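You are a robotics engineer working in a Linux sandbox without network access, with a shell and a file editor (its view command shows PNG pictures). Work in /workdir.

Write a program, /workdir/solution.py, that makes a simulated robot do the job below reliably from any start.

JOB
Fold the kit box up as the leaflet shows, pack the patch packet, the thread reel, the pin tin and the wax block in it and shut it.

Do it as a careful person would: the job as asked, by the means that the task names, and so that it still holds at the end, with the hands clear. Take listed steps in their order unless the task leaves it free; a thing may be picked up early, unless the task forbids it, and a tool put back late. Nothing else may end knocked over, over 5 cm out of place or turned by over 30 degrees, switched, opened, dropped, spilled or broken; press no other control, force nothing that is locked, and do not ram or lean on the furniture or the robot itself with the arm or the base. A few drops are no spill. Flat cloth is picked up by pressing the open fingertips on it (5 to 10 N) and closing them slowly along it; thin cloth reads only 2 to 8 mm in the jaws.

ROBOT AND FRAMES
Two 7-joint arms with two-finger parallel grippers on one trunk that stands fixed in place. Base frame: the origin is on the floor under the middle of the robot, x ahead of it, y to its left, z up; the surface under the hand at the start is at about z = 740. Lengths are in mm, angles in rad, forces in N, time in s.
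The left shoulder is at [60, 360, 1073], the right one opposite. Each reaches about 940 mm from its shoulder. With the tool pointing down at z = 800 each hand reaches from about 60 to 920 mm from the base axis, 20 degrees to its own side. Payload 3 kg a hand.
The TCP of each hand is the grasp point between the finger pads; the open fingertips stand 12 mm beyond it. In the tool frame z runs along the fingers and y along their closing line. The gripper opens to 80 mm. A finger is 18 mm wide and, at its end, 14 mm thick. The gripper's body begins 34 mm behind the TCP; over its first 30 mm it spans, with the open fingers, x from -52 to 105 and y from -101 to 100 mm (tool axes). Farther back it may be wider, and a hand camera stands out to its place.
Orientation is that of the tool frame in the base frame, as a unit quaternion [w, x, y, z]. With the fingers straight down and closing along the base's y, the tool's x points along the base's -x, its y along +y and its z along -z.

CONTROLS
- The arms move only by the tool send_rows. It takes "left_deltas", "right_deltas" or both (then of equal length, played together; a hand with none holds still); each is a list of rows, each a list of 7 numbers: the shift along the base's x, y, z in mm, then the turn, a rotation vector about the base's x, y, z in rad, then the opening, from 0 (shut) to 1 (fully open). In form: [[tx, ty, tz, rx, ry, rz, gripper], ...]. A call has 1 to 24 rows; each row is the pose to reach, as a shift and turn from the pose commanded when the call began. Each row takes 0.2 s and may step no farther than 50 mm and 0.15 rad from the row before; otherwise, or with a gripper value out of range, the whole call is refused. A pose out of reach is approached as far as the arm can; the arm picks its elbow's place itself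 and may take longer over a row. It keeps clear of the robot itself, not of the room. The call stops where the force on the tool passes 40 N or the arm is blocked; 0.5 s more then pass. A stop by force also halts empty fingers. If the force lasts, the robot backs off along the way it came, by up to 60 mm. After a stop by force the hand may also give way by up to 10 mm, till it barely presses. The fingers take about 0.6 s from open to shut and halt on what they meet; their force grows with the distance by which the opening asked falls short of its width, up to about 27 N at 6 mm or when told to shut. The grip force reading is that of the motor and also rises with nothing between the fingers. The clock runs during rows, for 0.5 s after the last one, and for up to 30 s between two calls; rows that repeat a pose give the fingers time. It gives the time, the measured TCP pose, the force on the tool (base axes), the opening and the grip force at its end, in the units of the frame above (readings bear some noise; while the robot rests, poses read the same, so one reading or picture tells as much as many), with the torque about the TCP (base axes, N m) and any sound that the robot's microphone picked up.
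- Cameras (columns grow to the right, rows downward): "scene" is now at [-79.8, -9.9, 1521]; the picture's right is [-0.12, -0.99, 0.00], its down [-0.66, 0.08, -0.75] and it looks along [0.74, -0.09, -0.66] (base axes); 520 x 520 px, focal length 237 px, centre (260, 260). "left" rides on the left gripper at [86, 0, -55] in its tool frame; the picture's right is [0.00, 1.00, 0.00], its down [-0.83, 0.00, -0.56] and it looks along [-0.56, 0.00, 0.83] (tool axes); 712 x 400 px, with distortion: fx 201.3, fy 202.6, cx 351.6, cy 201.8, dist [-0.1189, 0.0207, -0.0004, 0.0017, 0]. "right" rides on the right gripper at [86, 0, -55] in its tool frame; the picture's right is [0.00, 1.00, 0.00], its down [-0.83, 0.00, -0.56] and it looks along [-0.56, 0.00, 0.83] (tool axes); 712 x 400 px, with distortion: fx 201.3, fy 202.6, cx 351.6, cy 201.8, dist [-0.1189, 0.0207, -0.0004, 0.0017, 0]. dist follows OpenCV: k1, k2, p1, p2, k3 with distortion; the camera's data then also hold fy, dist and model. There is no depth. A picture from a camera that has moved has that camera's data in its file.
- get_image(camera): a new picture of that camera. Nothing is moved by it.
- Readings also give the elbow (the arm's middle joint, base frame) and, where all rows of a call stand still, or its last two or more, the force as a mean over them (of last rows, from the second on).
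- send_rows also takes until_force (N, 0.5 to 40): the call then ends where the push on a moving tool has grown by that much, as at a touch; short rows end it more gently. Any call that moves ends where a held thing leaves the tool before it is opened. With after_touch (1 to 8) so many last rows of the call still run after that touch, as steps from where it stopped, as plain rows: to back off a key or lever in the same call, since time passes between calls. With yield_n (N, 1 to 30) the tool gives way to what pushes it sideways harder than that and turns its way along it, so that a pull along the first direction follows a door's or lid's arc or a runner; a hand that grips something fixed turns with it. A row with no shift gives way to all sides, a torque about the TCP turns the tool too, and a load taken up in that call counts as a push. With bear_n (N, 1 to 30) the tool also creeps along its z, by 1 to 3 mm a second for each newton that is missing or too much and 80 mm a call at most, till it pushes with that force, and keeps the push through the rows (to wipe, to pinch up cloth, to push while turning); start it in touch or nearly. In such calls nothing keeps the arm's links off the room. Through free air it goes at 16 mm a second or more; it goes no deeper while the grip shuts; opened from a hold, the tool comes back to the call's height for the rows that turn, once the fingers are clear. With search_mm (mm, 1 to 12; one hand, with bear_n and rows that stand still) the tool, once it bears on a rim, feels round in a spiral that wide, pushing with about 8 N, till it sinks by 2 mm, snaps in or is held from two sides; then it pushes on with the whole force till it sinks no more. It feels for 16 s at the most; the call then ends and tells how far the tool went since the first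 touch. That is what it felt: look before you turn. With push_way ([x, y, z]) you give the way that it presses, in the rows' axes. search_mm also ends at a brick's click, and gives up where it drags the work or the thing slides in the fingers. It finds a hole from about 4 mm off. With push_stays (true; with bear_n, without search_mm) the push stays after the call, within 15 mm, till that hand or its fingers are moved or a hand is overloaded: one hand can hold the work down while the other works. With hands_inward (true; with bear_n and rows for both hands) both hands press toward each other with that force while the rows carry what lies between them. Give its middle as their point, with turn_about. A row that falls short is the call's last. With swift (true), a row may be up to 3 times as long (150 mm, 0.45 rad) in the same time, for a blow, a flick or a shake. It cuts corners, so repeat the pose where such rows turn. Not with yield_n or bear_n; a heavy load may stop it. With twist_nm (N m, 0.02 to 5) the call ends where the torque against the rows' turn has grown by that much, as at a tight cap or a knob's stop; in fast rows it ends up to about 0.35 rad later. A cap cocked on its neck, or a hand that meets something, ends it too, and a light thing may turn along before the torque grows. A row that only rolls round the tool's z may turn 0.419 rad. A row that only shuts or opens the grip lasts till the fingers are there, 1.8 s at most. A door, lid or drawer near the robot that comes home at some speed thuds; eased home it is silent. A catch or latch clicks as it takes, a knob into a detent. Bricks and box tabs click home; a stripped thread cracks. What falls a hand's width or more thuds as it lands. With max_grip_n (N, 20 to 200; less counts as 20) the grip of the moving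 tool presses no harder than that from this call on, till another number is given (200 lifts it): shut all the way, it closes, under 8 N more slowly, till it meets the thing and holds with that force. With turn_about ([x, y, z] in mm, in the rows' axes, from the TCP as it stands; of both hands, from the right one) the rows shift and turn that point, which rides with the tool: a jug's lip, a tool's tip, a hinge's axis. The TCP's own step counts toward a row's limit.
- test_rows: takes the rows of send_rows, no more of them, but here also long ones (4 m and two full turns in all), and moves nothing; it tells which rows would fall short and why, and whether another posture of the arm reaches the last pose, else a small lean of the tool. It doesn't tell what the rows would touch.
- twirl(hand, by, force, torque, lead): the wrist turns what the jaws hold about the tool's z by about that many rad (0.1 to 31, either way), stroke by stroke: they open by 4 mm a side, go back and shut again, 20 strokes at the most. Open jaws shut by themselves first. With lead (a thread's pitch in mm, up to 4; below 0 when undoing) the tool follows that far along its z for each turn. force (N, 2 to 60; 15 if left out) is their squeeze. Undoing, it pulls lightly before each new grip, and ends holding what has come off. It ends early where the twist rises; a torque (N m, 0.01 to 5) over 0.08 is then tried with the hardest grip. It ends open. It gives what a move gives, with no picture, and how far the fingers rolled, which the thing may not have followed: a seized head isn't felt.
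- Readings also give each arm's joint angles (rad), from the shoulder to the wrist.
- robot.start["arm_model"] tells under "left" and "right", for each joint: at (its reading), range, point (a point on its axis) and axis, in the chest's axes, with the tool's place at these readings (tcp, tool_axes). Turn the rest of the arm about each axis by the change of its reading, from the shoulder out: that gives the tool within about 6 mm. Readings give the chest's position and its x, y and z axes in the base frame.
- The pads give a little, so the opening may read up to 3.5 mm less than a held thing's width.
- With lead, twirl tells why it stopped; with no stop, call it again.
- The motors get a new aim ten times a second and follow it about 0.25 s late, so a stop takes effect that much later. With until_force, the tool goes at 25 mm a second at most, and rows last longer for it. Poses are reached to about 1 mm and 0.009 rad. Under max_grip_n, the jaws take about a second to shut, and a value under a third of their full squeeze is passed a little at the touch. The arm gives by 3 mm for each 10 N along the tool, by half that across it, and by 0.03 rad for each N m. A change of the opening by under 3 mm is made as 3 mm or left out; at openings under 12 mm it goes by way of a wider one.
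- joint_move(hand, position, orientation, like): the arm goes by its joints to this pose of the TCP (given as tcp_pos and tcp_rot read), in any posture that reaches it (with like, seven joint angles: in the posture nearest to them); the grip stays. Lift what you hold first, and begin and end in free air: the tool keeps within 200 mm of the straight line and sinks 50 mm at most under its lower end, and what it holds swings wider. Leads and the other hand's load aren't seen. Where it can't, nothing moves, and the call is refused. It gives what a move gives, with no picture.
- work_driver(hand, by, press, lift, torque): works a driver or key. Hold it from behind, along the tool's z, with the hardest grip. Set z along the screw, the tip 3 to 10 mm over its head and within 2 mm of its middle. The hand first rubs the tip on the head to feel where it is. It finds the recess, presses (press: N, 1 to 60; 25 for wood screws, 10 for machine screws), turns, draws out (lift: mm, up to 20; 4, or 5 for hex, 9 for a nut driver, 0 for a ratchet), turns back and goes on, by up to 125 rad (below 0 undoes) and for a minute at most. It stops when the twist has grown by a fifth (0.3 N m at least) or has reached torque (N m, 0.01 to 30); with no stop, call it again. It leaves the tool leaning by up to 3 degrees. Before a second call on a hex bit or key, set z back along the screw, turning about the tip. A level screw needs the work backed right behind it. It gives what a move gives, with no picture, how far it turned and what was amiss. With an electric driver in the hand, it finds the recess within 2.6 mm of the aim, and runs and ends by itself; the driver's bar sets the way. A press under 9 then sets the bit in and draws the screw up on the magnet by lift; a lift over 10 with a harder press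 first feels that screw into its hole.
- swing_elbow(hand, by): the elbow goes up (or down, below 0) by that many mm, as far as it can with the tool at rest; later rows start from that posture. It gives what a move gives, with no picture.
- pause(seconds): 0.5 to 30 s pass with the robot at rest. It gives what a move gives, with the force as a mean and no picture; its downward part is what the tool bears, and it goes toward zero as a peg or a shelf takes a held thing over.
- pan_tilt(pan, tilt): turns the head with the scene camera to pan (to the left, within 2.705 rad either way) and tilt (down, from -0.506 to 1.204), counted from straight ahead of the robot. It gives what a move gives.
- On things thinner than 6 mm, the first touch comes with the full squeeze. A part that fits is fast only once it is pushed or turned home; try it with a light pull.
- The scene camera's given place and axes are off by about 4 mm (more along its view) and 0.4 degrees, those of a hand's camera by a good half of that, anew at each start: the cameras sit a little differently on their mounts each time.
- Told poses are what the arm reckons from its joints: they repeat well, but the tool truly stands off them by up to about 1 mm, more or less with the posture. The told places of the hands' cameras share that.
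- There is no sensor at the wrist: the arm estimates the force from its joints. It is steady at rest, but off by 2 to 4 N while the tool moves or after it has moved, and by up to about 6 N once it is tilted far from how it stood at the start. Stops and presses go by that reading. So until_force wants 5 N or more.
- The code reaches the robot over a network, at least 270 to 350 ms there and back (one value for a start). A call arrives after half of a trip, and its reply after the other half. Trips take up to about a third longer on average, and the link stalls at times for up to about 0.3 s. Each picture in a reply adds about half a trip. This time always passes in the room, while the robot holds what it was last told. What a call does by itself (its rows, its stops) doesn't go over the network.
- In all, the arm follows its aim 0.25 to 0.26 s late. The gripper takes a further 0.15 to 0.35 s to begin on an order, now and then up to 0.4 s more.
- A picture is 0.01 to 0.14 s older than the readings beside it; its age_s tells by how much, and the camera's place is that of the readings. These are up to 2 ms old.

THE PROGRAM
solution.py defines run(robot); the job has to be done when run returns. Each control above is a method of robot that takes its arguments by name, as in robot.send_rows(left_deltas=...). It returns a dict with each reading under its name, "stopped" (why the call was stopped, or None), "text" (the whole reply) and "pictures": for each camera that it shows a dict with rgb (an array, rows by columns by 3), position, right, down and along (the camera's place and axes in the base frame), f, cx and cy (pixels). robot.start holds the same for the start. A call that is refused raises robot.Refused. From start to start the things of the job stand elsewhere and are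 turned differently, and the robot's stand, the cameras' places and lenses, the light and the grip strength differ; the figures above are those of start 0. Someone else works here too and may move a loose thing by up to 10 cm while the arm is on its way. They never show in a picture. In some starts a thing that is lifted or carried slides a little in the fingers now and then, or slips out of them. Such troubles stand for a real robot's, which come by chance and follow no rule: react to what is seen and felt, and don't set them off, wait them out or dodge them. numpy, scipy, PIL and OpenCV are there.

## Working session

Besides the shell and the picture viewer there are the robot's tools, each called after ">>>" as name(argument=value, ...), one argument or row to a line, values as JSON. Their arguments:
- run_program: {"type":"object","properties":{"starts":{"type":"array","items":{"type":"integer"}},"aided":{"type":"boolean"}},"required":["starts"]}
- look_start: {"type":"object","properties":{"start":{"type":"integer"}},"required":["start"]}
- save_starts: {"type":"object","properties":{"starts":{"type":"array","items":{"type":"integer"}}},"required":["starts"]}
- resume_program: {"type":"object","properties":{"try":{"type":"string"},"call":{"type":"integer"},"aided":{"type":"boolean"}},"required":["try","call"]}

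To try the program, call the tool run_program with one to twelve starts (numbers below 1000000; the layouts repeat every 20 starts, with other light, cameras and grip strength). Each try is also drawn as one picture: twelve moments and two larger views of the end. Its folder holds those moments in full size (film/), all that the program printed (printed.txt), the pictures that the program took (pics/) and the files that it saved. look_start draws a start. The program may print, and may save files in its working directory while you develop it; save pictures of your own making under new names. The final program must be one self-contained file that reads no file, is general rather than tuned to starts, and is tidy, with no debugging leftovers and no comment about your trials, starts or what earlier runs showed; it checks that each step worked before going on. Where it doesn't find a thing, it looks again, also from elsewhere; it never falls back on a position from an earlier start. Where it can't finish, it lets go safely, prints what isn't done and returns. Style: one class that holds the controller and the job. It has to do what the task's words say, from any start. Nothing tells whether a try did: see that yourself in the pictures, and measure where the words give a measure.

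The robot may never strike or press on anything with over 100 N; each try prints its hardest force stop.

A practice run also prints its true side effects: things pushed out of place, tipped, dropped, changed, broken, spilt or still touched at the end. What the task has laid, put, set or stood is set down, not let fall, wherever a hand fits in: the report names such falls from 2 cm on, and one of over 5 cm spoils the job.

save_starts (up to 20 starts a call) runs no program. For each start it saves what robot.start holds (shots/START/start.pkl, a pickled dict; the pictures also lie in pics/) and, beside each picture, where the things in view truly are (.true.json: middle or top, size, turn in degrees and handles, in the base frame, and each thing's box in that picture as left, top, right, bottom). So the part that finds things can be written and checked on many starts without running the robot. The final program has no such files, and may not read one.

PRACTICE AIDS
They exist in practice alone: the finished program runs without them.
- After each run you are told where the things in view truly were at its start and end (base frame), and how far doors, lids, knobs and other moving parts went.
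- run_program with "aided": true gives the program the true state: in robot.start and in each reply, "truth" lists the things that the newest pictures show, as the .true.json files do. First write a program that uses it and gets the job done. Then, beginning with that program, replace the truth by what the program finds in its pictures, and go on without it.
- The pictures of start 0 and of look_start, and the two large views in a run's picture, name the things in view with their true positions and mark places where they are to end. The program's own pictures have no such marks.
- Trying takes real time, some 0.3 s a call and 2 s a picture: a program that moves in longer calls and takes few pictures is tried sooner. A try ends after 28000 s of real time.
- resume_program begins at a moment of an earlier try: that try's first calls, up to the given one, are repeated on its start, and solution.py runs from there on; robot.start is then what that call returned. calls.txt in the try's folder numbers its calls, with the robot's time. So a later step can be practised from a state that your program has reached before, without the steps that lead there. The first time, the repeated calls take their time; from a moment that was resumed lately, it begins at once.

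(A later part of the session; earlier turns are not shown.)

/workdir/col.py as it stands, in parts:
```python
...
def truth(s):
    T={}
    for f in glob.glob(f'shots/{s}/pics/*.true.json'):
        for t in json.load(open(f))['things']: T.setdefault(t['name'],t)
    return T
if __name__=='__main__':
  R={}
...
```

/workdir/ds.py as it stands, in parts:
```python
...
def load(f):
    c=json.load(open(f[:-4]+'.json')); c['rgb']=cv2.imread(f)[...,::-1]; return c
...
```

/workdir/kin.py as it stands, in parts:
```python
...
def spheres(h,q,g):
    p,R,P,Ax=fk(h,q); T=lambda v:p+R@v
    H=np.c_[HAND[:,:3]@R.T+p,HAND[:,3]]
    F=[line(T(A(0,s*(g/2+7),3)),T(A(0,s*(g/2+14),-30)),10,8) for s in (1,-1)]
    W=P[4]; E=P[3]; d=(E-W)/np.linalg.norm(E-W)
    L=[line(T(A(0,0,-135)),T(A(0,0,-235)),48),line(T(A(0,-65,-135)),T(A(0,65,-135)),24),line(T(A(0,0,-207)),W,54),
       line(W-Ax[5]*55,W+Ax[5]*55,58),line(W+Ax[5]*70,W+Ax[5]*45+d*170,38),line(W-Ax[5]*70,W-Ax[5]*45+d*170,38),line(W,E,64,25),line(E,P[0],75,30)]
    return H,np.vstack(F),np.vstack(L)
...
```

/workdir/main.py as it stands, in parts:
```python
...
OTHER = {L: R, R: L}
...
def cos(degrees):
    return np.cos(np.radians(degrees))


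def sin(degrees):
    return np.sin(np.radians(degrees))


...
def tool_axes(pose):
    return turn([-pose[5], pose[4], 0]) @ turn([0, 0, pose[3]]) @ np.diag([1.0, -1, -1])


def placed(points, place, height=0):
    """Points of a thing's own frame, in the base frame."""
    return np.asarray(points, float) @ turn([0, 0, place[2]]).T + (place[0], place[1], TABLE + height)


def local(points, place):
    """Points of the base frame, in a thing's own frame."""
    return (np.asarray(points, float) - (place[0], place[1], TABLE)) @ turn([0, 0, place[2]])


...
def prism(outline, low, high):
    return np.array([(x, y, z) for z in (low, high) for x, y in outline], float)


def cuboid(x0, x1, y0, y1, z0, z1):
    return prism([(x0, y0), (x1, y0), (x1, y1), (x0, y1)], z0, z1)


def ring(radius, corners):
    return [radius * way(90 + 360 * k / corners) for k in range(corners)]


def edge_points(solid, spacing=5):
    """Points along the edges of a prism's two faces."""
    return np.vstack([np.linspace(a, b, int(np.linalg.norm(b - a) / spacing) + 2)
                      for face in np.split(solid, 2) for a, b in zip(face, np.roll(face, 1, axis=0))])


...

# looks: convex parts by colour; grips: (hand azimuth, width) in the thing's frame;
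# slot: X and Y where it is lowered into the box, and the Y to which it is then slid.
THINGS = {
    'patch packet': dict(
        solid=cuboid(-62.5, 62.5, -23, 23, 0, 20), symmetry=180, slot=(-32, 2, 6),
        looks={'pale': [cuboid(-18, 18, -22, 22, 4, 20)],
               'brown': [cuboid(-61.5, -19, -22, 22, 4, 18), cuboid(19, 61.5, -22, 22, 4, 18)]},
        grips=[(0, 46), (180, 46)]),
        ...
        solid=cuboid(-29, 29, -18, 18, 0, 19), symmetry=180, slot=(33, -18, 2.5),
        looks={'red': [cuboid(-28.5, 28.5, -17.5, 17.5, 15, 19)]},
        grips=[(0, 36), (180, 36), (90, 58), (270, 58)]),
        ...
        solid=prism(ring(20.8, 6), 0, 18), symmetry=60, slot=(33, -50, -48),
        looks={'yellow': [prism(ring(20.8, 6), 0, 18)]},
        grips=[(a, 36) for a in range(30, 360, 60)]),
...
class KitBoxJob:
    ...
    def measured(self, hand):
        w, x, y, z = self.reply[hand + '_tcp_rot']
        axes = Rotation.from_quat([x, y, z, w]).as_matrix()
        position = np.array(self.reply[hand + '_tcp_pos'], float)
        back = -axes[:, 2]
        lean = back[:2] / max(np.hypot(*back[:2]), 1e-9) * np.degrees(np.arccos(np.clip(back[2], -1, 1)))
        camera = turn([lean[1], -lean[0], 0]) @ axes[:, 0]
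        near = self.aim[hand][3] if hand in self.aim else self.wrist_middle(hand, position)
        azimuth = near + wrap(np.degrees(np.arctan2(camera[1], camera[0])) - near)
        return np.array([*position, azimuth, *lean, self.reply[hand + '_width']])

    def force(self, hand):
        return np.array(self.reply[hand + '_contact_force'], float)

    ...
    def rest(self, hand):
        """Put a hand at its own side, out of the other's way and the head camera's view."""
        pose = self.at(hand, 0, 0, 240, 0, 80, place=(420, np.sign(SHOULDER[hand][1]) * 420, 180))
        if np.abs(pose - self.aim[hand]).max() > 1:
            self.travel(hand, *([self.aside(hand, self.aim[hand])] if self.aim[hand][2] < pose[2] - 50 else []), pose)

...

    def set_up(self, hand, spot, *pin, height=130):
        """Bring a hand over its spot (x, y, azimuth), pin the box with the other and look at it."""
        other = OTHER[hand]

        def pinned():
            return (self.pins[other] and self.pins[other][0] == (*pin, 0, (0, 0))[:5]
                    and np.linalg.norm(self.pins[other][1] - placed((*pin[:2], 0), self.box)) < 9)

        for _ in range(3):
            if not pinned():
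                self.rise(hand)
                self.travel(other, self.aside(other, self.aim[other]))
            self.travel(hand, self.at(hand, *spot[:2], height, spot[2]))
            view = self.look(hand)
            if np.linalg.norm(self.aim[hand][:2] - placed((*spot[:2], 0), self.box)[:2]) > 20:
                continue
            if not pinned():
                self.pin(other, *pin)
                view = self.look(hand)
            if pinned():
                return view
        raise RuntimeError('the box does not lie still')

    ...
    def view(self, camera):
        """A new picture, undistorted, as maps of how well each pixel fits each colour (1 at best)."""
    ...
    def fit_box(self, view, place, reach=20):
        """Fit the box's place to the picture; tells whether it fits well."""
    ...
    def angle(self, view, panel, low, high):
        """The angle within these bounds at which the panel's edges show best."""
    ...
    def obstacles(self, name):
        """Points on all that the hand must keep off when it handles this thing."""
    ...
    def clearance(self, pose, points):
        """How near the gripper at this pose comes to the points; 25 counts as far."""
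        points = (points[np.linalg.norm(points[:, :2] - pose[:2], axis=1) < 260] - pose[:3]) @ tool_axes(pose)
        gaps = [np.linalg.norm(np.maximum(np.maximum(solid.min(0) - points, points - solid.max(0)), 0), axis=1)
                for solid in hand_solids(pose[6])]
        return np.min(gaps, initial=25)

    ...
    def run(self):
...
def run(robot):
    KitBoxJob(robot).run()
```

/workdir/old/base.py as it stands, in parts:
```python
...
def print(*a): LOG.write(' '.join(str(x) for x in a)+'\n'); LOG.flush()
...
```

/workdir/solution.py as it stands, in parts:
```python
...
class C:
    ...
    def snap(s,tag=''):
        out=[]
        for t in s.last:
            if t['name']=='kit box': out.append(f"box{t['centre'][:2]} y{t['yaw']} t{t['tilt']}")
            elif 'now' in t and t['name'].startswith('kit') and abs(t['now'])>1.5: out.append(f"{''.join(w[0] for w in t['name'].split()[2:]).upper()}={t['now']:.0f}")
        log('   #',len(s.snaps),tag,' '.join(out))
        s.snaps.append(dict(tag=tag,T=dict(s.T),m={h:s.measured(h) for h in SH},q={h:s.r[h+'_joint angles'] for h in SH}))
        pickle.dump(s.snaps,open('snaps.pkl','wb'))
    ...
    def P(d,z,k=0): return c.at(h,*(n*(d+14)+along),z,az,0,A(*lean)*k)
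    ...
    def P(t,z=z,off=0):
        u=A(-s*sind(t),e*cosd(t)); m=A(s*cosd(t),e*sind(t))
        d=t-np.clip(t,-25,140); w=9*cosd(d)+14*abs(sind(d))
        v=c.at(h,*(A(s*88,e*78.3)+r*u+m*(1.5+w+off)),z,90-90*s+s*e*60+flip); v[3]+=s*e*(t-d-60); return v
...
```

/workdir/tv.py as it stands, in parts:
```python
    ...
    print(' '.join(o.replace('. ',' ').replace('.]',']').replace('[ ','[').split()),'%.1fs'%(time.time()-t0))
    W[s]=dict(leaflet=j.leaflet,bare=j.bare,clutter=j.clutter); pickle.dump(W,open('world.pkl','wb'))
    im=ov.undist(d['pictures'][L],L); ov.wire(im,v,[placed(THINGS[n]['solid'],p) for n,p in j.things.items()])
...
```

```bash
cd /workdir && cp main.py old/main_v1.py && python3 - <<'E'
s=open('main.py').read()
s=s.replace("""        looks={'pale': [cuboid(-18, 18, -22, 22, 4, 20)],
               'brown': [cuboid(-61.5, -19, -22, 22, 4, 18), cuboid(19, 61.5, -22, 22, 4, 18)]},""",
"""        looks={'pale': [prism(LABEL, 4, 20)],
               'brown': [cuboid(-61.5, -16, -22, 22, 4, 18), cuboid(16, 61.5, -22, 22, 4, 18)]},""")
s=s.replace("""# looks: convex parts""","""LABEL = [(-13.5, -22), (13.5, -22), (17.5, -12), (17.5, 12), (13.5, 22), (-13.5, 22), (-17.5, 12), (-17.5, -12)]

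# looks: convex parts""")
s=s.replace("cuboid(-28.5, 28.5, -17.5, 17.5, 15, 19)","cuboid(-29, 29, -18, 18, 14, 19)")
s=s.replace("looks={'yellow': [prism(ring(20.8, 6), 0, 18)]}","looks={'yellow': [prism(ring(19.5, 6), 1, 18)]}")
s=s.replace("""    def set_up(self, hand, spot, *pin, height=130):
        \"\"\"Bring a hand over its spot (x, y, azimuth), pin the box with the other and look at it.\"\"\"
        other = OTHER[hand]

        def pinned():
            return (self.pins[other] and self.pins[other][0] == (*pin, 0, (0, 0))[:5]""","""    def set_up(self, hand, spot, *pin, height=130):
        \"\"\"Bring a hand over its spot (x, y, azimuth), pin the box with the other and look at it.\"\"\"
        other = OTHER[hand]

        def pinned():
            return (self.pins[other] and self.pins[other][0][:len(pin)] == pin""")
open('main.py','w').write(s)
E
python3 tv.py; python3 ds.py | awk '{printf "%s | ", $0} NR%2==0{print ""}' | sed 's/  */ /g' | cut -c1-330
```

```text
0 leaf [781.9 -285 3.3] 0.82 pat[-1 -5 1]0.8/0.8 thr[-2 -4 7]0.8/1.0 pin[-2 -4 -0]0.9/0.9 wax-0.2/0.0 1.0s
1 leaf [842.6 -222.1 0.4] 0.94 pat[-1 -1 0]0.7/0.5 thr[-0 1 -9]0.8/1.0 pin[-2 1 -1]0.8/1.0 wax-0.2/0.0 0.9s
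2 leaf [894.2 -286.4 -1.3] 0.99 pat[0 -2 -0]0.6/0.6 thr[-1 -3 -1]0.5/0.6 pin[-0 -0 -0]0.9/1.0 wax[-1 -2 -1]0.9/1.0 0.9s
3 leaf [830.4 -255.9 -6.3] 0.97 pat[2 -2 -2]0.7/0.8 thr[1 -3 -9]0.7/1.0 pin[-0 -2 -1]0.7/1.0 wax[1 -2 -5]0.9/1.0 0.9s
4 leaf [787.6 -190.3 0.5] 0.99 pat[4 -3 0]0.7/0.4 thr[5 -0 5]0.6/1.0 pin[-4 -1 -3]0.8/1.0 wax[1 -1 7]0.9/1.0 0.9s
5 leaf [837 -80.4 -1.4] 0.92 pat[6 1 -0]0.7/0.8 thr[5 -0 7]0.8/1.0 pin[6 -0 0]0.7/1.0 wax[ 4 0 -12]0.8/1.0 0.9s
6 leaf [789.1 -218 1.7] 0.90 pat[-1 0 2]0.7/0.5 thr[-3 -1 -6]0.5/0.8 pin[-5 0 -0]0.9/1.0 wax[-5 1 -1]0.9/1.0 0.9s
7 leaf [741.2 -361.3 2.1] 0.83 pat[2 1 1]0.7/0.8 thr[1 2 4]0.8/1.0 pin[-1 3 -0]0.8/1.0 wax[-0 0 -3]0.8/1.0 0.9s
8 leaf [775.1 -340.1 0.6] 0.85 pat[-0 -1 -0]0.7/0.7 thr[-3 -1 -1]0.9/0.8 pin[-3 -1 1]0.5/0.9 wax[-2 0 1]0.9/1.0 0.9s
9 leaf [829.9 -92.6 -5.1] 0.88 pat[3 1 1]0.7/0.7 thr[0 0 -5]0.8/1.0 pin[-1 1 -1]0.8/1.0 wax[-2 1 -12]0.9/0.9 0.9s
10 leaf [792 -39.9 2.7] 0.93 pat[-2 7 0]0.7/0.6 thr[-3 5 0]0.7/0.9 pin[-4 5 -0]0.8/1.0 wax[-4 6 6]0.9/0.9 0.9s
11 leaf [858.5 -77.3 0.9] 0.94 pat[3 -0 2]0.7/0.6 thr[ 1 -1 -10]0.4/0.6 pin[3 -1 0]0.8/1.0 wax[2 -0 -6]0.8/1.0 0.9s
12 leaf [822.7 -269.4 -4.5] 0.92 pat[-0 -1 2]0.7/0.6 thr[1 1 -2]0.7/1.0 pin[-2 0 0]0.9/1.0 wax[-0 1 -1]0.8/1.0 0.9s
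13 leaf [777.2 -258.3 1.1] 0.89 pat[-6 -2 -0]0.7/0.5 thr[-6 -1 -7]0.8/1.0 pin[-7 -1 -0]0.8/1.0 wax[-5 -1 -2]0.8/1.0 0.9s
14 leaf [846.1 -197 -0.6] 0.96 pat[2 0 -0]0.8/0.6 thr[1 -1 4]0.6/0.7 pin[5 3 -0]0.4/1.0 wax[-0 5 1]0.8/1.0 0.9s
15 leaf [791.5 -95.7 1.9] 0.97 pat[0 -2 1]0.5/0.7 thr[-0 1 4]0.8/1.0 pin[-1 2 -1]0.8/1.0 wax[-2 2 9]0.8/0.9 0.9s
16 leaf [772.4 -192.9 3.4] 0.98 pat[-3 -3 0]0.7/0.3 thr[-5 -4 10]0.5/0.5 pin[-3 -2 -1]0.8/1.0 wax[-3 -2 1]0.8/0.8 0.9s
17 leaf [795 -343 1.8] 0.94 pat[1 2 0]0.6/0.7 thr[-0 3 -2]0.6/0.6 pin[-4 7 3]0.8/1.0 wax[-1 4 3]0.8/1.0 0.9s
18 leaf [759.6 -108.1 -11.5] 0.97 pat[-1 2 1]0.7/0.7 thr[-1 4 -8]0.6/1.0 pin[-4 4 -0]0.8/1.0 wax[-3 3 6]0.9/0.9 0.9s
19 leaf [787.2 -295 -3.6] 0.97 pat[3 -2 0]0.7/0.7 thr[3 -2 -6]0.8/1.0 pin[0 -2 0]0.8/1.0 wax[0 0 -1]0.9/1.0 0.9s
0 013/012_right [ 542. -213. 81.] | 1 014/002_right [ 539. -228. 69.] | 
2 015/002_right [ 539. -228. 69.] | 3 015/010_left [ 539. -228. 69.] | 
4 016/002_left [600. -53. 161.] | 5 016/028_left [601. -53. 161.] | 
6 016/058_left [602. -52. 161.] | 7 016/080_left [602. -52. 161.] | 
8 016/083_left [602. -52. 161.] | 9 017/006_left [600. -53. 161.] | 
10 018/007_left [601. -53. 161.] | 11 019/007_left [601. -53. 161.] | 
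12 019/007_left [ 606. -115. 161.] | 13 019/007_left [565. -88. 155.] | 
14 020/003_left [600. -53. 161.] | 15 020/038_left [ 511. -150. 178.] rs49 | 
16 021/038_left [ 511. -150. 178.] | 17 021/041_left [ 511. -150. 178.] rs49 | 
18 021/060_right [ 512. -149. 179.] ls29 rs49 | 19 022/074_left [ 513. -149. 179.] ls80 rs80 | 
20 022/081_left [ 512. -149. 179.] fw-4 ls106 lfe19 rs80 | 21 022/086_left [ 507. -154. -179.] fw-16 wt10 ls111 lfe38 rs72 | 
22 023/075_left [ 513. -149. 179.] ls80 rs80 | 23 024/075_left [ 513. -149. 179.] ls80 rs80 | 
24 024/094_left [ 513. -149. 179.] ls78 lfe72 rs80 | 25 024/099_left [ 513. -149. 179.] ls78 lfe72 rs77 rfe72 | 
26 024/102_left [ 513. -149. 179.] ls78 lfe72 rs77 rfe72 | 27 025/103_left [ 513. -149. 179.] rfe72 | 
28 025/123_left [ 514. -151. 179.] wt11 ls77 lfe72 rs77 rfe72 | 29 025/126_left [ 514. -151. 179.] wt11 ls77 lfe72 rs77 rfe72 | 
30 026/112_left [ 513. -149. 179.] ls77 rfe72 | 31 026/127_left [ 514. -149. 179.] fw85 wt11 iw46 ls73 lfe88 rfe88 | 
32 027/075_left [ 513. -149. 179.] ls80 rs80 | 33 028/075_left [ 513. -149. 179.] ls80 rs80 | 
34 028/093_left [ 513. -149. 179.] ls93 lfe-34 lbe-34 rs95 rfe-43 rbe-43 | 35 028/104_left [ 513. -149. 179.] ls86 lfe73 lbe-34 rs95 rfe-43 rbe-43 | 
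36 028/110_left [ 513. -149. 179.] ls86 lfe73 lbe-34 rs85 rfe73 rbe-43 | 37 028/120_left [ 513. -149. 179.] ls84 lfe73 lbe-34 rs84 rfe73 rbe-43 | 
38 028/135_left [ 513. -150. 179.] fw84 wt16 iw41 ls82 lfe88 lbe-34 rs84 rfe89 rbe-43 | 39 028/140_left [ 513. -150. 179.] fw91 wt23 iw98 ls82 lfe92 lbe-34 rs83 rfe92 rbe-43 | 
40 028/143_left [ 514. -150. 179.] fw90 wt31 iw116 ls86 lfe91 lbe-34 rs86 rfe91 rbe-43 | 41 028/147_left [ 514. -149. 179.] fw52 wt28 iw70 ls88 lfe86 lbe-34 rs88 rfe86 rbe-43 | 
42 029/094_left [ 513. -149. 179.] ls93 lbe-34 rs95 rfe-43 rbe-43 | 43 029/120_left [ 514. -149. 179.] ls92 lfe86 lbe-34 rs92 rfe86 rbe-43 | 
44 029/129_left [ 514. -149. 179.] ls92 lfe86 lbe-34 rs92 rfe86 rbe-43 | 45 029/156_left [ 514. -149. 179.] fw91 wt47 iw126 ls91 lfe90 lbe-34 rs91 rfe90 rbe-43 | 
46 029/160_left [ 514. -149. 179.] fw52 wt28 iw77 ls91 lfe88 lbe-34 rs91 rfe88 rbe-43 | 47 030/164_left [ 514. -149. 179.] fw90 wt80 iw99 ls91 lfe90 lbe-34 rs91 rfe90 | 
48 030/167_left [ 514. -149. 179.] fw90 wt79 iw100 ls91 lfe90 lbe-34 rs91 rfe90 | 49 031/178_left [480. 44. 180.] fw90 wt77 iw102 ls91 lbe-34 rs91 rfe90 rbe-43 | 
50 031/190_left [480. 44. 180.] fw90 wt77 iw102 ls91 lbe-34 rs88 rfe90 rbe91 | 51 031/197_left [481. 44. 180.] fw90 wt77 iw102 ls88 lbe91 rs88 rfe90 rbe91 | 
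52 031/203_left [481. 44. 180.] fw90 wt77 iw102 ls88 lbe91 rs88 rfe90 rbe91 | 53 031/219_left [ 475. 45. -179.] fw90 wt77 iw102 ls88 lbe91 llw26 rs88 rfe90 rbe91 | 
54 031/235_left [481. 46. 180.] fw90 wt77 iw102 ls88 lbe91 llw26 rs89 rfe90 rbe91 rlw28 | 55 031/263_right [481. 47. 180.] fw90 wt77 iw102 lf28 ls88 lbe91 llw90 rs89 rfe90 rbe91 rlw104 | 
56 031/269_right [485. 63. 179.] fw90 wt77 iw102 lf54 ls88 lbe91 llw90 rs89 rfe90 rbe91 rlw104 | 57 032/257_right [ 481. 46. -180.] wt77 iw102 lf29 ls88 lbe91 llw26 rs89 rbe91 rlw28 | 
58 032/263_right [ 482. 48. -180.] wt77 iw102 l13 lf81 ls88 lbe91 llw26 rs89 rbe91 rlw28 | 59 032/264_left [ 482. 48. -180.] wt77 iw102 l13 lf81 ls88 lbe91 llw26 rs89 rbe91 rlw28 | 
60 032/266_right [ 482. 47. -180.] wt77 iw102 lf44 ls88 lbe91 llw26 rs89 rbe91 rlw28 | 61 033/261_right [481. 46. 180.] iw102 lf28 ls88 lbe91 llw90 rs89 rbe91 rlw104 | 
62 033/267_right [481. 46. 180.] iw102 lf104 ls88 lbe91 llw90 rs89 rbe91 rlw104 | 63 033/270_left [481. 47. 180.] wt77 iw102 lf104 ls88 lbe91 llw90 rs89 rbe91 rlw104 | 
64 034/274_left [481. 47. 180.] fw90 wt77 iw102 lf104 ls88 lbe91 llw90 rs89 rbe91 rlw104 | 65 034/287_left [481. 48. 180.] fw90 wt77 iw102 l18 lf104 ls89 lbe91 llw90 rs89 rbe91 rlw103 | 
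66 034/291_left [481. 48. 180.] fw90 wt77 iw102 l17 lf104 ls89 lbe91 llw90 rs89 rbe91 rlw103 | 67 035/275_left [481. 47. 180.] fw90 wt77 iw102 lf104 ls88 lbe91 llw90 rs89 rbe91 rlw104 | 
68 035/286_left [481. 47. 180.] fw90 wt77 iw102 bw56 l4 lf104 ls89 lbe91 llw90 rs89 rbe91 rlw104 | 69 035/289_left [481. 47. 180.] fw90 wt77 iw102 bw27 lf104 ls89 lbe91 llw90 rs89 rbe91 rlw104 | 
70 035/296_left [481. 47. 180.] fw90 wt77 iw102 bw89 l6 lf104 ls89 lbe91 llw90 rs89 rbe91 rlw103 | 71 036/302_left [481. 47. 180.] fw90 wt77 iw102 bw91 l46 lf104 ls89 lbe91 llw90 rs89 rbe91 rlw103 | 
72 036/305_left [481. 47. 180.] fw90 wt77 iw102 bw90 l67 lf103 ls89 lbe92 llw90 rs89 rbe91 rlw103 | 73 036/308_left [481. 47. 180.] fw90 wt77 iw102 bw90 l80 lf103 ls89 lbe91 llw90 rs89 rbe91 rlw103 | 
74 036/312_left [481. 47. 180.] fw90 wt77 iw102 bw91 l92 lf103 ls90 lbe91 llw90 rs90 rbe91 rlw103 | 75 036/315_left [482. 47. 180.] fw90 wt77 iw102 bw83 l64 lf103 ls90 lbe90 llw90 rs90 rbe89 rlw103 | 
76 037/262_right [481. 46. 180.] iw102 lf28 ls88 lbe91 llw90 rs89 rbe91 rlw104 | 77 037/269_left [481. 47. 180.] fw90 wt77 iw102 lf72 ls88 lbe91 llw90 rs89 rbe91 rlw104 | 
78 037/286_left [ 482. 48. -180.] fw90 wt77 iw102 bw90 l64 lf72 ls89 lbe91 llw90 rs89 rbe91 rlw103 | 79 037/295_left [ 482. 48. -180.] fw90 wt77 iw102 bw90 l78 lf111 ls89 lbe91 llw90 rs89 rbe91 rlw103 | 
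80 038/304_left [ 482. 48. -180.] fw90 wt77 bw90 l92 lf88 ls90 lbe93 llw90 rs90 rbe92 rlw103 | 81 038/307_left [ 482. 48. -180.] fw90 wt77 bw88 l93 lf87 ls90 lbe90 llw90 rs90 rbe90 rlw103 | 
82 038/310_left [ 482. 48. -180.] fw90 wt77 bw88 l93 lf87 ls90 lbe90 llw90 rs90 rbe90 rlw103 | 83 038/312_left [ 482. 48. -180.] fw90 wt77 bw88 l93 lf87 ls90 lbe90 llw90 rs90 rbe90 rlw103 | 
84 038/315_left [ 482. 48. -180.] fw90 wt77 bw88 l93 lf87 ls90 lbe90 llw90 rs90 rbe90 rlw103 | 
```

```bash
cd /workdir && cat > ta.py <<'E'
import numpy as np,ds,time
from main import *
np.set_printoptions(precision=1,suppress=True,linewidth=200)
D=ds.old()
class J(KitBoxJob):
    def fit(s,*a,**k): r=super().fit(*a,**k); s.share=r[1]; return r
cases=[(15,'right side',49,(0,90)),(17,'right side',49,(0,90)),(18,'left side',26,(0,60)),(19,'left side',93,(30,120)),(19,'right side',93,(30,120)),(34,'left side',93,(30,120)),(34,'right side',93,(30,120)),
(35,'left front ear',88,(-50,120)),(36,'right front ear',88,(-50,120)),(43,'left front ear',88,(-50,120)),(43,'right front ear',88,(-50,120)),(44,'left front ear',88,(-50,120)),(41,'front wall',90,(0,110)),(46,'front wall',90,(0,110)),(47,'front wall',90,(0,110)),(48,'front wall',90,(0,110)),
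(50,'right back ear',88,(-50,120)),(51,'left back ear',88,(-50,120)),(53,'left lid wing',26,(0,60)),(54,'right lid wing',26,(0,60)),(55,'lid flap',26,(0,60)),(55,'left lid wing',96,(20,130)),(55,'right lid wing',96,(20,130)),(56,'lid flap',72,(20,110)),(62,'lid flap',72,(20,110)),(77,'lid flap',72,(20,110)),(69,'back wall',50,(0,90)),(75,'lid',92,(0,96)),(82,'lid',92,(0,96)),(83,'lid',92,(0,96)),(84,'lid',92,(0,96))]
for i,p,ex,scan in cases:
    d=D[i]; j=J(ds.Rb(d['reply'])); j.box=d['box']+[2,-2,.5]; j.fold=dict(d['fold']); tr=j.fold[p]
    j.mount[L][:3]=(-3,-3.2,.3); j.mount[R][:3]=(3.8,-2.2,-1.9)
    # tool frame -> camera axes
    A=np.array([[0,1,0],[-.83,0,-.56],[-.56,0,.83]])
    for h in (L,R): j.mount[h][:3]=A@j.mount[h][:3]
    j.fold[p]=ex; t=time.time()
    v=j.view(d['cam']); ok=j.fit_box(v,j.box); a=j.angle(v,p,*scan)
    m=j.measured(d['cam']); 
    print(i,p,'true %.0f seen %.0f'%(tr,a),'share %.2f'%j.share,'box err',j.box-d['box'],'cam at',local(v['position'],d['box']).round(),'az %.0f'%((m[3]-d['box'][2])%360),'%.1fs'%(time.time()-t))
E
python3 ta.py
```

```text
15 right side true 49 seen 45 share 0.91 box err [2.8 0.  0.7] cam at [-147. -132.  196.] az 272 0.3s
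17 right side true 49 seen 45 share 0.91 box err [2.5 0.1 0.7] cam at [-162. -127.  197.] az 270 0.2s
18 left side true 29 seen 45 share 0.91 box err [-0.2  1.1 -0.3] cam at [ 91. 105.  71.] az 359 0.2s
19 left side true 80 seen 54 share 0.81 box err [-0.7  0.4 -0.3] cam at [ 150. -137.  156.] az 270 0.2s
19 right side true 80 seen 80 share 0.98 box err [-0.6  0.5 -0.3] cam at [ 150. -137.  156.] az 270 0.2s
34 left side true 93 seen 94 share 0.92 box err [ 1.2  0.4 -0.2] cam at [ 133. -144.  155.] az 270 0.2s
34 right side true 95 seen 94 share 0.93 box err [ 1.2  1.4 -0.3] cam at [ 133. -144.  155.] az 270 0.2s
35 left front ear true 73 seen 74 share 0.87 box err [ 2.2  0.3 -0. ] cam at [ -79. -190.  161.] az 250 0.2s
36 right front ear true 73 seen 76 share 0.72 box err [ 1.   1.8 -0.2] cam at [  84. -189.  162.] az 290 0.2s
43 left front ear true 86 seen 86 share 0.87 box err [0.7 0.4 0. ] cam at [ 119. -132.  152.] az 270 0.2s
43 right front ear true 86 seen 84 share 0.88 box err [0.7 0.4 0. ] cam at [ 119. -132.  152.] az 270 0.2s
44 left front ear true 86 seen 86 share 0.87 box err [-0.2  2.2 -0.2] cam at [ 100. -217.  187.] az 360 0.2s
41 front wall true 52 seen 45 share 0.39 box err [ 2.  -2.   0.5] cam at [102. -76. 166.] az 0 0.2s
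46 front wall true 52 seen 44 share 0.44 box err [ 2.  -2.   0.5] cam at [ 99. -76. 167.] az 360 0.3s
47 front wall true 90 seen 90 share 0.96 box err [ 1.1  2.4 -0.1] cam at [100. -80.  74.] az 360 0.2s
48 front wall true 90 seen 90 share 0.81 box err [0.5 2.7 0.1] cam at [ 99. -76. 167.] az 360 0.2s
50 right back ear true 91 seen 92 share 0.97 box err [0.3 0.3 0.2] cam at [ 35.  26. 151.] az 258 0.2s
51 left back ear true 91 seen 90 share 0.98 box err [0.7 1.3 0.1] cam at [-29.  27. 151.] az 282 0.2s
53 left lid wing true 26 seen 26 share 0.95 box err [0.3 1.5 0.1] cam at [148. 115. 166.] az 269 0.1s
54 right lid wing true 28 seen 26 share 0.99 box err [-0.   0.6  0.1] cam at [168. 121. 154.] az 271 0.2s
55 lid flap true 28 seen 28 share 1.00 box err [-0.5 -0.5  0.1] cam at [  1. 450. 167.] az 90 0.1s
55 left lid wing true 90 seen 92 share 0.81 box err [ 2.9 -2.  -0.5] cam at [  1. 450. 167.] az 90 0.1s
55 right lid wing true 104 seen 103 share 0.75 box err [-1.4 -1.9  0.3] cam at [  1. 450. 167.] az 90 0.2s
56 lid flap true 54 seen 51 share 0.94 box err [ 0.7 -0.4  0.3] cam at [ -3. 430. 157.] az 91 0.1s
62 lid flap true 104 seen 52 share 0.99 box err [ 0.8  0.9 -0.2] cam at [ -0. 413. 158.] az 90 0.1s
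77 lid flap true 72 seen 109 share 0.68 box err [0.6 0.5 0.2] cam at [   2. -188.  114.] az 270 0.1s
69 back wall true 27 seen 32 share 0.37 box err [ 2.  -2.   0.5] cam at [   2. -189.   59.] az 270 0.3s
75 lid true 64 seen 96 share 0.31 box err [ 2.  -2.   0.5] cam at [   2. -189.   58.] az 270 0.3s
82 lid true 93 seen 91 share 0.62 box err [ 1.4 -0.5  0.2] cam at [   2. -252.  106.] az 270 0.3s
83 lid true 93 seen 91 share 0.62 box err [ 1.4 -0.4  0.2] cam at [   2. -252.  106.] az 270 0.3s
84 lid true 93 seen 91 share 0.63 box err [ 1.4 -0.5  0.2] cam at [   2. -252.  106.] az 270 0.3s
```

```bash
cd /workdir && cat > fake.py <<'E'
"""offline dry run of main.py: reach and clearances"""
import sys,numpy as np,pickle,kin,inspect
from scipy.spatial.transform import Rotation as Rot
from main import *
from col import truth
np.set_printoptions(precision=0,suppress=True,linewidth=200)
W=pickle.load(open('world.pkl','rb'))
class Fake:
    class Refused(Exception): pass
    def __init__(s,start):
        d=pickle.load(open(f'shots/{start}/start.pkl','rb')); s.q={h:np.array(d[h+'_joint angles']) for h in(L,R)}; s.g={L:80,R:80}
        s.f={L:0,R:0}; s.p={h:d[h+'_tcp_pos'] for h in s.q}; s.r={h:d[h+'_tcp_rot'] for h in s.q}; s.t=0; s.calls=0; s.start=s.reply()
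    def reply(s):
        r={'stopped':None,'heard':'click, click'}
        for h in s.q: r.update({h+'_tcp_pos':s.p[h],h+'_tcp_rot':s.r[h],h+'_width':s.g[h],h+'_contact_force':[0,0,s.f[h]]})
        return r
    def pause(s,seconds): s.t+=seconds; return s.reply()
class J(KitBoxJob):
    def setup(s,start):
        s.T=truth(start); s.W=W[start]; s.rep={}; s.tp=lambda n:np.array([*s.T[n]['centre'][:2],s.T[n]['yaw']]); s.tag=''
    def send(s,rows,options):
        rb=s.robot; n=len(next(iter(rows.values()))); rb.t+=.2*n+.9; rb.calls+=1
        fr=[f for f in inspect.stack(0)[1:8] if f.function not in('move','fly','travel','rise','attempt','run','<module>','one')]
        key=(s.tag,' '.join(f'{f.function}:{f.lineno}' for f in fr[:2])); w=s.rep.setdefault(key,[99,99,0,9,9,99,99])
        pts=s.obstacles(s.gripped[L] or s.target) if s.box is not None else None
        for i in range(n):
            for h in rows:
                v=rows[h][i]; rb.q[h],e,m=kin.ik(h,rb.q[h],v[:3],tool_axes(v)); rb.g[h]=v[6]
                w[2]=max(w[2],e); w[3]=min(w[3],m); w[4]=min(w[4],rb.q[h][5])
                if s.gripped[h] and v[6]<1: rb.g[h]={'front wall':9}.get(s.gripped[h],s.grip[1] if s.gripped[h] in THINGS else 2.7)
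            if i%2==0 or i==n-1:
                a=kin.spheres(L,rb.q[L],rb.g[L]); b=kin.spheres(R,rb.q[R],rb.g[R])
                w[0]=min(w[0],kin.gap(np.vstack(a[:2]),np.vstack(b[:2]))); w[1]=min(w[1],kin.gap(a[2],np.vstack(b)),kin.gap(b[2],np.vstack(a)))
                al=np.vstack([a[0],a[2],b[0],b[2]]); P=local(al[:,:3],s.W['leaflet']); 
                d=np.maximum.reduce([-P[:,0]*cos(27)+P[:,2]*sin(27),np.abs(P[:,1])-212,P[:,2]-265,P[:,0]-193])-al[:,3]; w[5]=min(w[5],d.min())
                if s.things:
                    tp=np.vstack([edge_points(placed(THINGS[t]['solid'],p)) for t,p in s.things.items() if t not in (s.gripped[L],s.target)]+[s.clutter])
                    for h in rows: w[6]=min(w[6],s.clearance(np.r_[rows[h][i][:6],rb.g[h]],tp))
        for h in rows:
            v=rows[h][-1]; x=Rot.from_matrix(tool_axes(v)).as_quat(); rb.p[h]=v[:3].copy(); rb.r[h]=[x[3],*x[:3]]; rb.f[h]=0
            if s.pins[h]: rb.f[h]=20
        s.reply=rb.reply(); s.aim.update({h:p[-1].copy() for h,p in rows.items()})
    target=None; grip=(0,0)
    def choose_grip(s,*a,**k):
        g=super().choose_grip(*a,**k)
        if g and len(a)==3: s.grip=g; s.target=a[0]
        return g
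    def view(s,c): s.robot.t+=.6; s.robot.calls+=1
    def look(s,c): s.view(c)
    def check(s,c,panel,expected,scan,good): s.view(c); s.fold[panel]=expected
    def find_box(s):
        for h in(L,R): s.rest(h)
        s.box=s.tp('kit box')
    def fit(s,model,values,*a): return np.array(values),1
    def find_leaflet(s,v): s.leaflet=s.W['leaflet']
    def map_table(s,v): s.bare=s.W['bare']; s.clutter=s.W['clutter']
    now=None
    def set_down(s,place,grip,floor=0,slide_to=None):
        n=s.gripped[L]; super().set_down(place,grip,floor,slide_to); s.now[n]=s.things[n].copy()
        if not floor: s.note+=f' {n} {s.tp(n)}->{s.now[n]} grip{grip}'
    def find_thing(s,v,name,area):
        if s.now is None: s.now={n:s.tp(n) for n in THINGS}
        s.things[name]=s.now[name].copy(); return True
    def fit_thing(s,v,name,place,height=0): return place,1
    def attempt(s,step,*a,tries=3):
        s.tag=step.__name__+' '+' '.join(map(str,a)); s.target=None; return super().attempt(step,*a,tries=1)
def one(start):
    rb=Fake(start); j=J(rb); j.setup(start); j.note=''; j.run(); o=[f'== {start} t={rb.t:.0f} calls={rb.calls} {j.note}']
    for (tag,where),w in j.rep.items():
        b=[f'{n} {v:.2g}' for n,v,bad in zip(('hands','arms','ikerr','lim','q6','leaf','things'),w,(w[0]<12,w[1]<-3,w[2]>1,w[3]<.08,w[4]<.05,w[5]<10,w[6]<4)) if bad]
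        if b: o.append(f'   {tag} [{where}] '+', '.join(b))
    return '\n'.join(o)
if __name__=='__main__':
    import multiprocessing as mp
    S=[int(a) for a in sys.argv[1:]] or range(20)
    for o in mp.Pool(4).imap(one,S): print(o)
E
nproc; time OMP_NUM_THREADS=1 python3 fake.py 10 6
```

```text
2
The box is packed and shut.
The box is packed and shut.
== 10 t=1032 calls=484  thread reel [442. 164. -60.]->[440. 220. -60.] grip(160, 40, 0, 9) wax block [595. 202. -26.]->[560. 220. -26.] grip(90, 36, 0, 9)
   turn_box  [lift_edge:905 turn_box:1019] hands 11
   fold_side left [lift_edge:899 fold_side:1040] arms -5.6
   fold_side left [lift_edge:900 fold_side:1040] arms -17
   fold_side left [lift_edge:905 fold_side:1040] hands 11, arms -25
   fold_side left [lift_edge:907 fold_side:1040] arms -17
   fold_side left [push_over:927 fold_side:1043] arms -3.1
   fold_side left [push_over:929 fold_side:1043] arms -56
   fold_side left [push_over:933 fold_side:1043] arms -56
   fold_side right [set_up:338 fold_side:1041] arms -51
   fold_side right [push_over:927 fold_side:1043] arms -44
   fold_side right [push_over:929 fold_side:1043] arms -31
   fold_side right [push_over:933 fold_side:1043] arms -40
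   fold_side right [push_over:935 fold_side:1043] arms -47
   fold_ear left -1 [set_up:337 fold_ear:1050] arms -46
   fold_ear left -1 [swing_ear:969 fold_ear:1053] lim 0.056
   fold_ear left -1 [swing_ear:970 fold_ear:1053] lim 0.038
   fold_ear left -1 [swing_ear:971 fold_ear:1053] arms -33, lim 0.038
   fold_ear left -1 [swing_ear:972 fold_ear:1053] arms -33
   fold_ear left -1 [nudge_side:981 fold_ear:1055] arms -7
   fold_ear left -1 [nudge_side:982 fold_ear:1055] arms -11
   fold_ear left -1 [nudge_side:983 fold_ear:1055] arms -5.1
   fold_ear left -1 [fold_ear:1056] arms -13
   fold_ear right -1 [set_up:338 fold_ear:1050] arms -8.7
   fold_ear right -1 [swing_ear:971 fold_ear:1053] arms -4.7
   fold_ear right -1 [swing_ear:972 fold_ear:1053] arms -4.7
   fold_ear right -1 [fold_ear:1056] arms -19
   fold_front  [set_up:337 fold_front:1063] arms -18
   fold_front  [fold_front:1084 worker:125] hands 9.1, arms -59
   fold_front  [fold_front:1085 worker:125] hands 11, arms -27
   fold_front  [fold_front:1089 worker:125] hands 9.9, arms -63
   fold_front  [fold_front:1092] arms -29
   draw_box_on  [rest:303 draw_box_on:1099] lim 0.073
   fold_ear right 1 [set_up:337 fold_ear:1052] lim 0.068
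   fold_ear right 1 [swing_ear:970 fold_ear:1053] lim 0.058
   fold_ear right 1 [swing_ear:971 fold_ear:1053] lim 0.059
   fold_ear left 1 [swing_ear:971 fold_ear:1053] arms -36
   fold_ear left 1 [swing_ear:972 fold_ear:1053] arms -18
   fold_wing left [pin:315 set_up:343] lim 0
   fold_wing left [pin:319 set_up:343] lim 0
   fold_wing left [pin:322 set_up:343] lim 0
   fold_wing left [lift_edge:900 fold_wing:1112] arms -11
   fold_wing left [lift_edge:905 fold_wing:1112] arms -19, lim 0
   fold_wing left [lift_edge:907 fold_wing:1112] arms -9.1, lim 0
   fold_wing left [set_up:337 fold_wing:1113] lim 0.0035
== 6 t=1043 calls=487  pin tin [583.  79.  34.]->[660.  80. -26.] grip(0, 36, 0, 9) wax block [483.  57. 143.]->[480. 220. 143.] grip(330, 36, 0, 9)
   turn_box  [lift_edge:905 turn_box:1019] hands 11
   fold_side left [lift_edge:900 fold_side:1040] arms -6.8
   fold_side left [lift_edge:905 fold_side:1040] hands 11, arms -20
   fold_side left [lift_edge:907 fold_side:1040] arms -17
   fold_ear left -1 [swing_ear:969 fold_ear:1053] lim 0.055
   fold_ear left -1 [swing_ear:970 fold_ear:1053] lim 0.038
   fold_ear left -1 [swing_ear:971 fold_ear:1053] lim 0.038
   fold_front  [fold_front:1084 worker:125] hands 9.1
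   fold_front  [fold_front:1085 worker:125] hands 11
   fold_front  [fold_front:1089 worker:125] hands 9.9
   fold_ear right 1 [swing_ear:970 fold_ear:1053] lim 0.057
   fold_ear right 1 [swing_ear:971 fold_ear:1053] lim 0.059
   fold_ear left 1 [swing_ear:971 fold_ear:1053] arms -39
   fold_ear left 1 [swing_ear:972 fold_ear:1053] arms -18
   fold_wing left [pin:315 set_up:343] lim 0
   fold_wing left [pin:319 set_up:343] lim 0
   fold_wing left [pin:322 set_up:343] lim 0
   fold_wing left [lift_edge:900 fold_wing:1112] arms -10
   fold_wing left [lift_edge:905 fold_wing:1112] arms -19, lim 0
   fold_wing left [lift_edge:907 fold_wing:1112] arms -9, lim 0
   fold_wing left [set_up:337 fold_wing:1113] lim 0.0035
real	0m11.981s
user	0m23.117s
sys	0m0.129s
```

```bash
cd /workdir && ls runs | tail -3; ls runs/038*; head -5 runs/038*/calls.txt; tail -4 runs/038*/calls.txt; ls runs/038*/pics | head; sed -n 1,94p old/core.py; df -h /workdir | tail -1; free -g
```

```text
036_start10
037_start10
038_start10
calls.txt
film
film.png
log.txt
pics
printed.txt
snaps.pkl
solution.py
1 5.1 s send_rows
2 5.5 s get_image
3 7.6 s send_rows
4 10.0 s send_rows
5 11.7 s send_rows
257 697.5 s get_image
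258 718.6 s pause
259 718.9 s get_image
260 719.5 s get_image
297_scene.json
297_scene.png
304_left.json
304_left.png
307_left.json
307_left.png
310_left.json
310_left.png
312_left.json
312_left.png
import numpy as np, pickle
from scipy.spatial.transform import Rotation as Rot
np.set_printoptions(precision=1,suppress=True,linewidth=200)
LOG=open('log.txt','w')
def log(*a): LOG.write(' '.join(str(x) for x in a)+'\n'); LOG.flush()
def A(*a): return np.array(a,float)
def rv(v): return Rot.from_rotvec(v).as_matrix()
def Rz(d): return rv([0,0,np.radians(d)])
def sind(d): return np.sin(np.radians(d))
def cosd(d): return np.cos(np.radians(d))
def wrap(d): return (d+180)%360-180
TABLE=740.0
SH={'left':A(60,360),'right':A(60,-360)}
MID={'left':-45,'right':45}
def tool(s):
    """s = x,y,z,azimuth,lean_x,lean_y,opening"""
    return rv(np.radians([-s[5],s[4],0]))@Rz(s[3])@np.diag([1.,-1,-1])
class Stopped(Exception): pass
class C:
    def __init__(s,robot):
        s.robot=robot; s.r=robot.start; s.cmd={}; s.T={}; s.snaps=[]; s.o=A(0,0,TABLE); s.yaw=0
        for h in SH:
            s.cmd[h]=s.measured(h); f=s.r[h+'_contact_force'][2]
            if f>12: s.cmd[h][2]-=(f+1)/2.9
            if s.cmd[h][6]<6: s.cmd[h][6]=0
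            if s.cmd[h][6]>78: s.cmd[h][6]=80
        s.truth(s.r)
    def unwind(s,h,p,az):
        d=SH[h]-p[:2]; mid=np.degrees(np.arctan2(d[1],d[0]))%360+MID[h]
        return mid+wrap(az-mid)
    def measured(s,h):
        q=s.r[h+'_tcp_rot']; R=Rot.from_quat([q[1],q[2],q[3],q[0]]).as_matrix(); p=np.array(s.r[h+'_tcp_pos'])
        up=-R[:,2]; t=np.degrees(np.arccos(np.clip(up[2],-1,1))); l=up[:2]/max(np.hypot(*up[:2]),1e-9)*t
        x=rv(np.radians([l[1],-l[0],0]))@R[:,0]; az=np.degrees(np.arctan2(x[1],x[0]))
        az=s.cmd[h][3]+wrap(az-s.cmd[h][3]) if h in s.cmd else s.unwind(h,p,az)
        return A(*p,az,*l,s.r[h+'_width'])
    def truth(s,r):
        s.last=r.get('truth',[])
        for t in s.last: s.T[t['name']]=t
    def frame(s):
        b=s.T['kit box']; s.o=A(b['centre'][0],b['centre'][1],TABLE); s.yaw=b['yaw']
    def ang(s,n): return s.T['kit box '+n]['now']
    def at(s,h,X,Y,Z,az,g=0,lean=(0,0),pt=(0,0,12)):
        """pose that puts the tool point pt at X,Y,Z of the box frame"""
        B=Rz(s.yaw); p=s.o+B@A(X,Y,Z)
        v=A(*p,s.unwind(h,p,az+s.yaw),*(B[:2,:2]@A(*lean)),g)
        v[:3]-=tool(v)@A(*pt); return v
    def up(s,h,z,g=None):
        v=s.cmd[h].copy(); v[2]=TABLE+z
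        if g is not None: v[6]=g
        return v
    def F(s,h): return Rz(-s.yaw)@np.array(s.r[h+'_contact_force'])
    def snap(s,tag=''):
        out=[]
        for t in s.last:
            if t['name']=='kit box': out.append(f"box{t['centre'][:2]} y{t['yaw']} t{t['tilt']}")
            elif 'now' in t and t['name'].startswith('kit') and abs(t['now'])>1.5: out.append(f"{''.join(w[0] for w in t['name'].split()[2:]).upper()}={t['now']:.0f}")
        log('   #',len(s.snaps),tag,' '.join(out))
        s.snaps.append(dict(tag=tag,T=dict(s.T),m={h:s.measured(h) for h in SH},q={h:s.r[h+'_joint angles'] for h in SH}))
        pickle.dump(s.snaps,open('snaps.pkl','wb'))
    def pic(s,c,tag=''):
        r=s.robot.get_image(camera=c); s.truth(r); s.snap(tag+' pic '+c); return r['pictures'].get(c)
    def path(s,h,wps,v,w):
        a=s.cmd[h]; out=[]
        for b in wps:
            d=b-a; n=max(1,int(np.ceil(max(np.linalg.norm(d[:3])/v,(abs(d[3])+np.hypot(d[4],d[5]))/w)-1e-6)))
            out+=[a+d*k/n for k in range(1,n+1)]; a=b
        return out
    def move(s,left=None,right=None,v=40,w=7.4,tag='',**kw):
        P={h:s.path(h,x,v,w) for h,x in (('left',left),('right',right)) if x is not None}
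        n=max(len(p) for p in P.values())
        for h in P: P[h]+=[P[h][-1]]*(n-len(P[h]))
        for i in range(0,n,24):
            args={}
            for h in P:
                a=s.cmd[h]; R0=tool(a)
                args[h+'_deltas']=[[float(x) for x in (*(b[:3]-a[:3]),*Rot.from_matrix(tool(b)@R0.T).as_rotvec(),np.clip(b[6]/80,0,1))] for b in P[h][i:i+24]]
            if type(s.robot).__name__=='Fake': s.robot.plan({h:P[h][i:i+24] for h in P},tag,s)
            r=s.robot.send_rows(**args,**kw); s.r=r; s.truth(r)
            for h in P:
                s.cmd[h]=P[h][i:i+24][-1].copy(); m=s.measured(h); B=Rz(-s.yaw)
                err=B@(m-s.cmd[h])[:3]
                if r['stopped'] or 'bear_n' in kw: s.cmd[h][:6]=m[:6]
                if tag or r['stopped'] or np.abs(err).max()>8:
                    log(f"{tag} {h[0]} tcp{B@(m[:3]-s.o)} e{err} F{s.F(h)} w={r[h+'_width']} gf={r[h+'_grasp_force']} {(r['stopped'] or '')[:70]}")
            odd=[l for l in r['text'].split('\n') if any(w in l for w in('short','clear','reach','limit','lean')) ]
            if odd: log('    EXTRA',' / '.join(odd)[:400])
            extra={k:r[k] for k in r if not (k.startswith(('left','right','chest','head','stopped','stops so')) or k in('text','t','truth','pictures'))}
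            if extra: log('    EXTRA',extra)
            if r['stopped']:
                if 'until_force' not in kw: s.snap('STOP'); raise Stopped(r['stopped'])
                break
        if tag: s.snap(tag)
        return r
/dev/vda        252G  1.7G   80G   3% /
               total        used        free      shared  buff/cache   available
Mem:               3           0           3           0           0           3
Swap:              0           0           0
```

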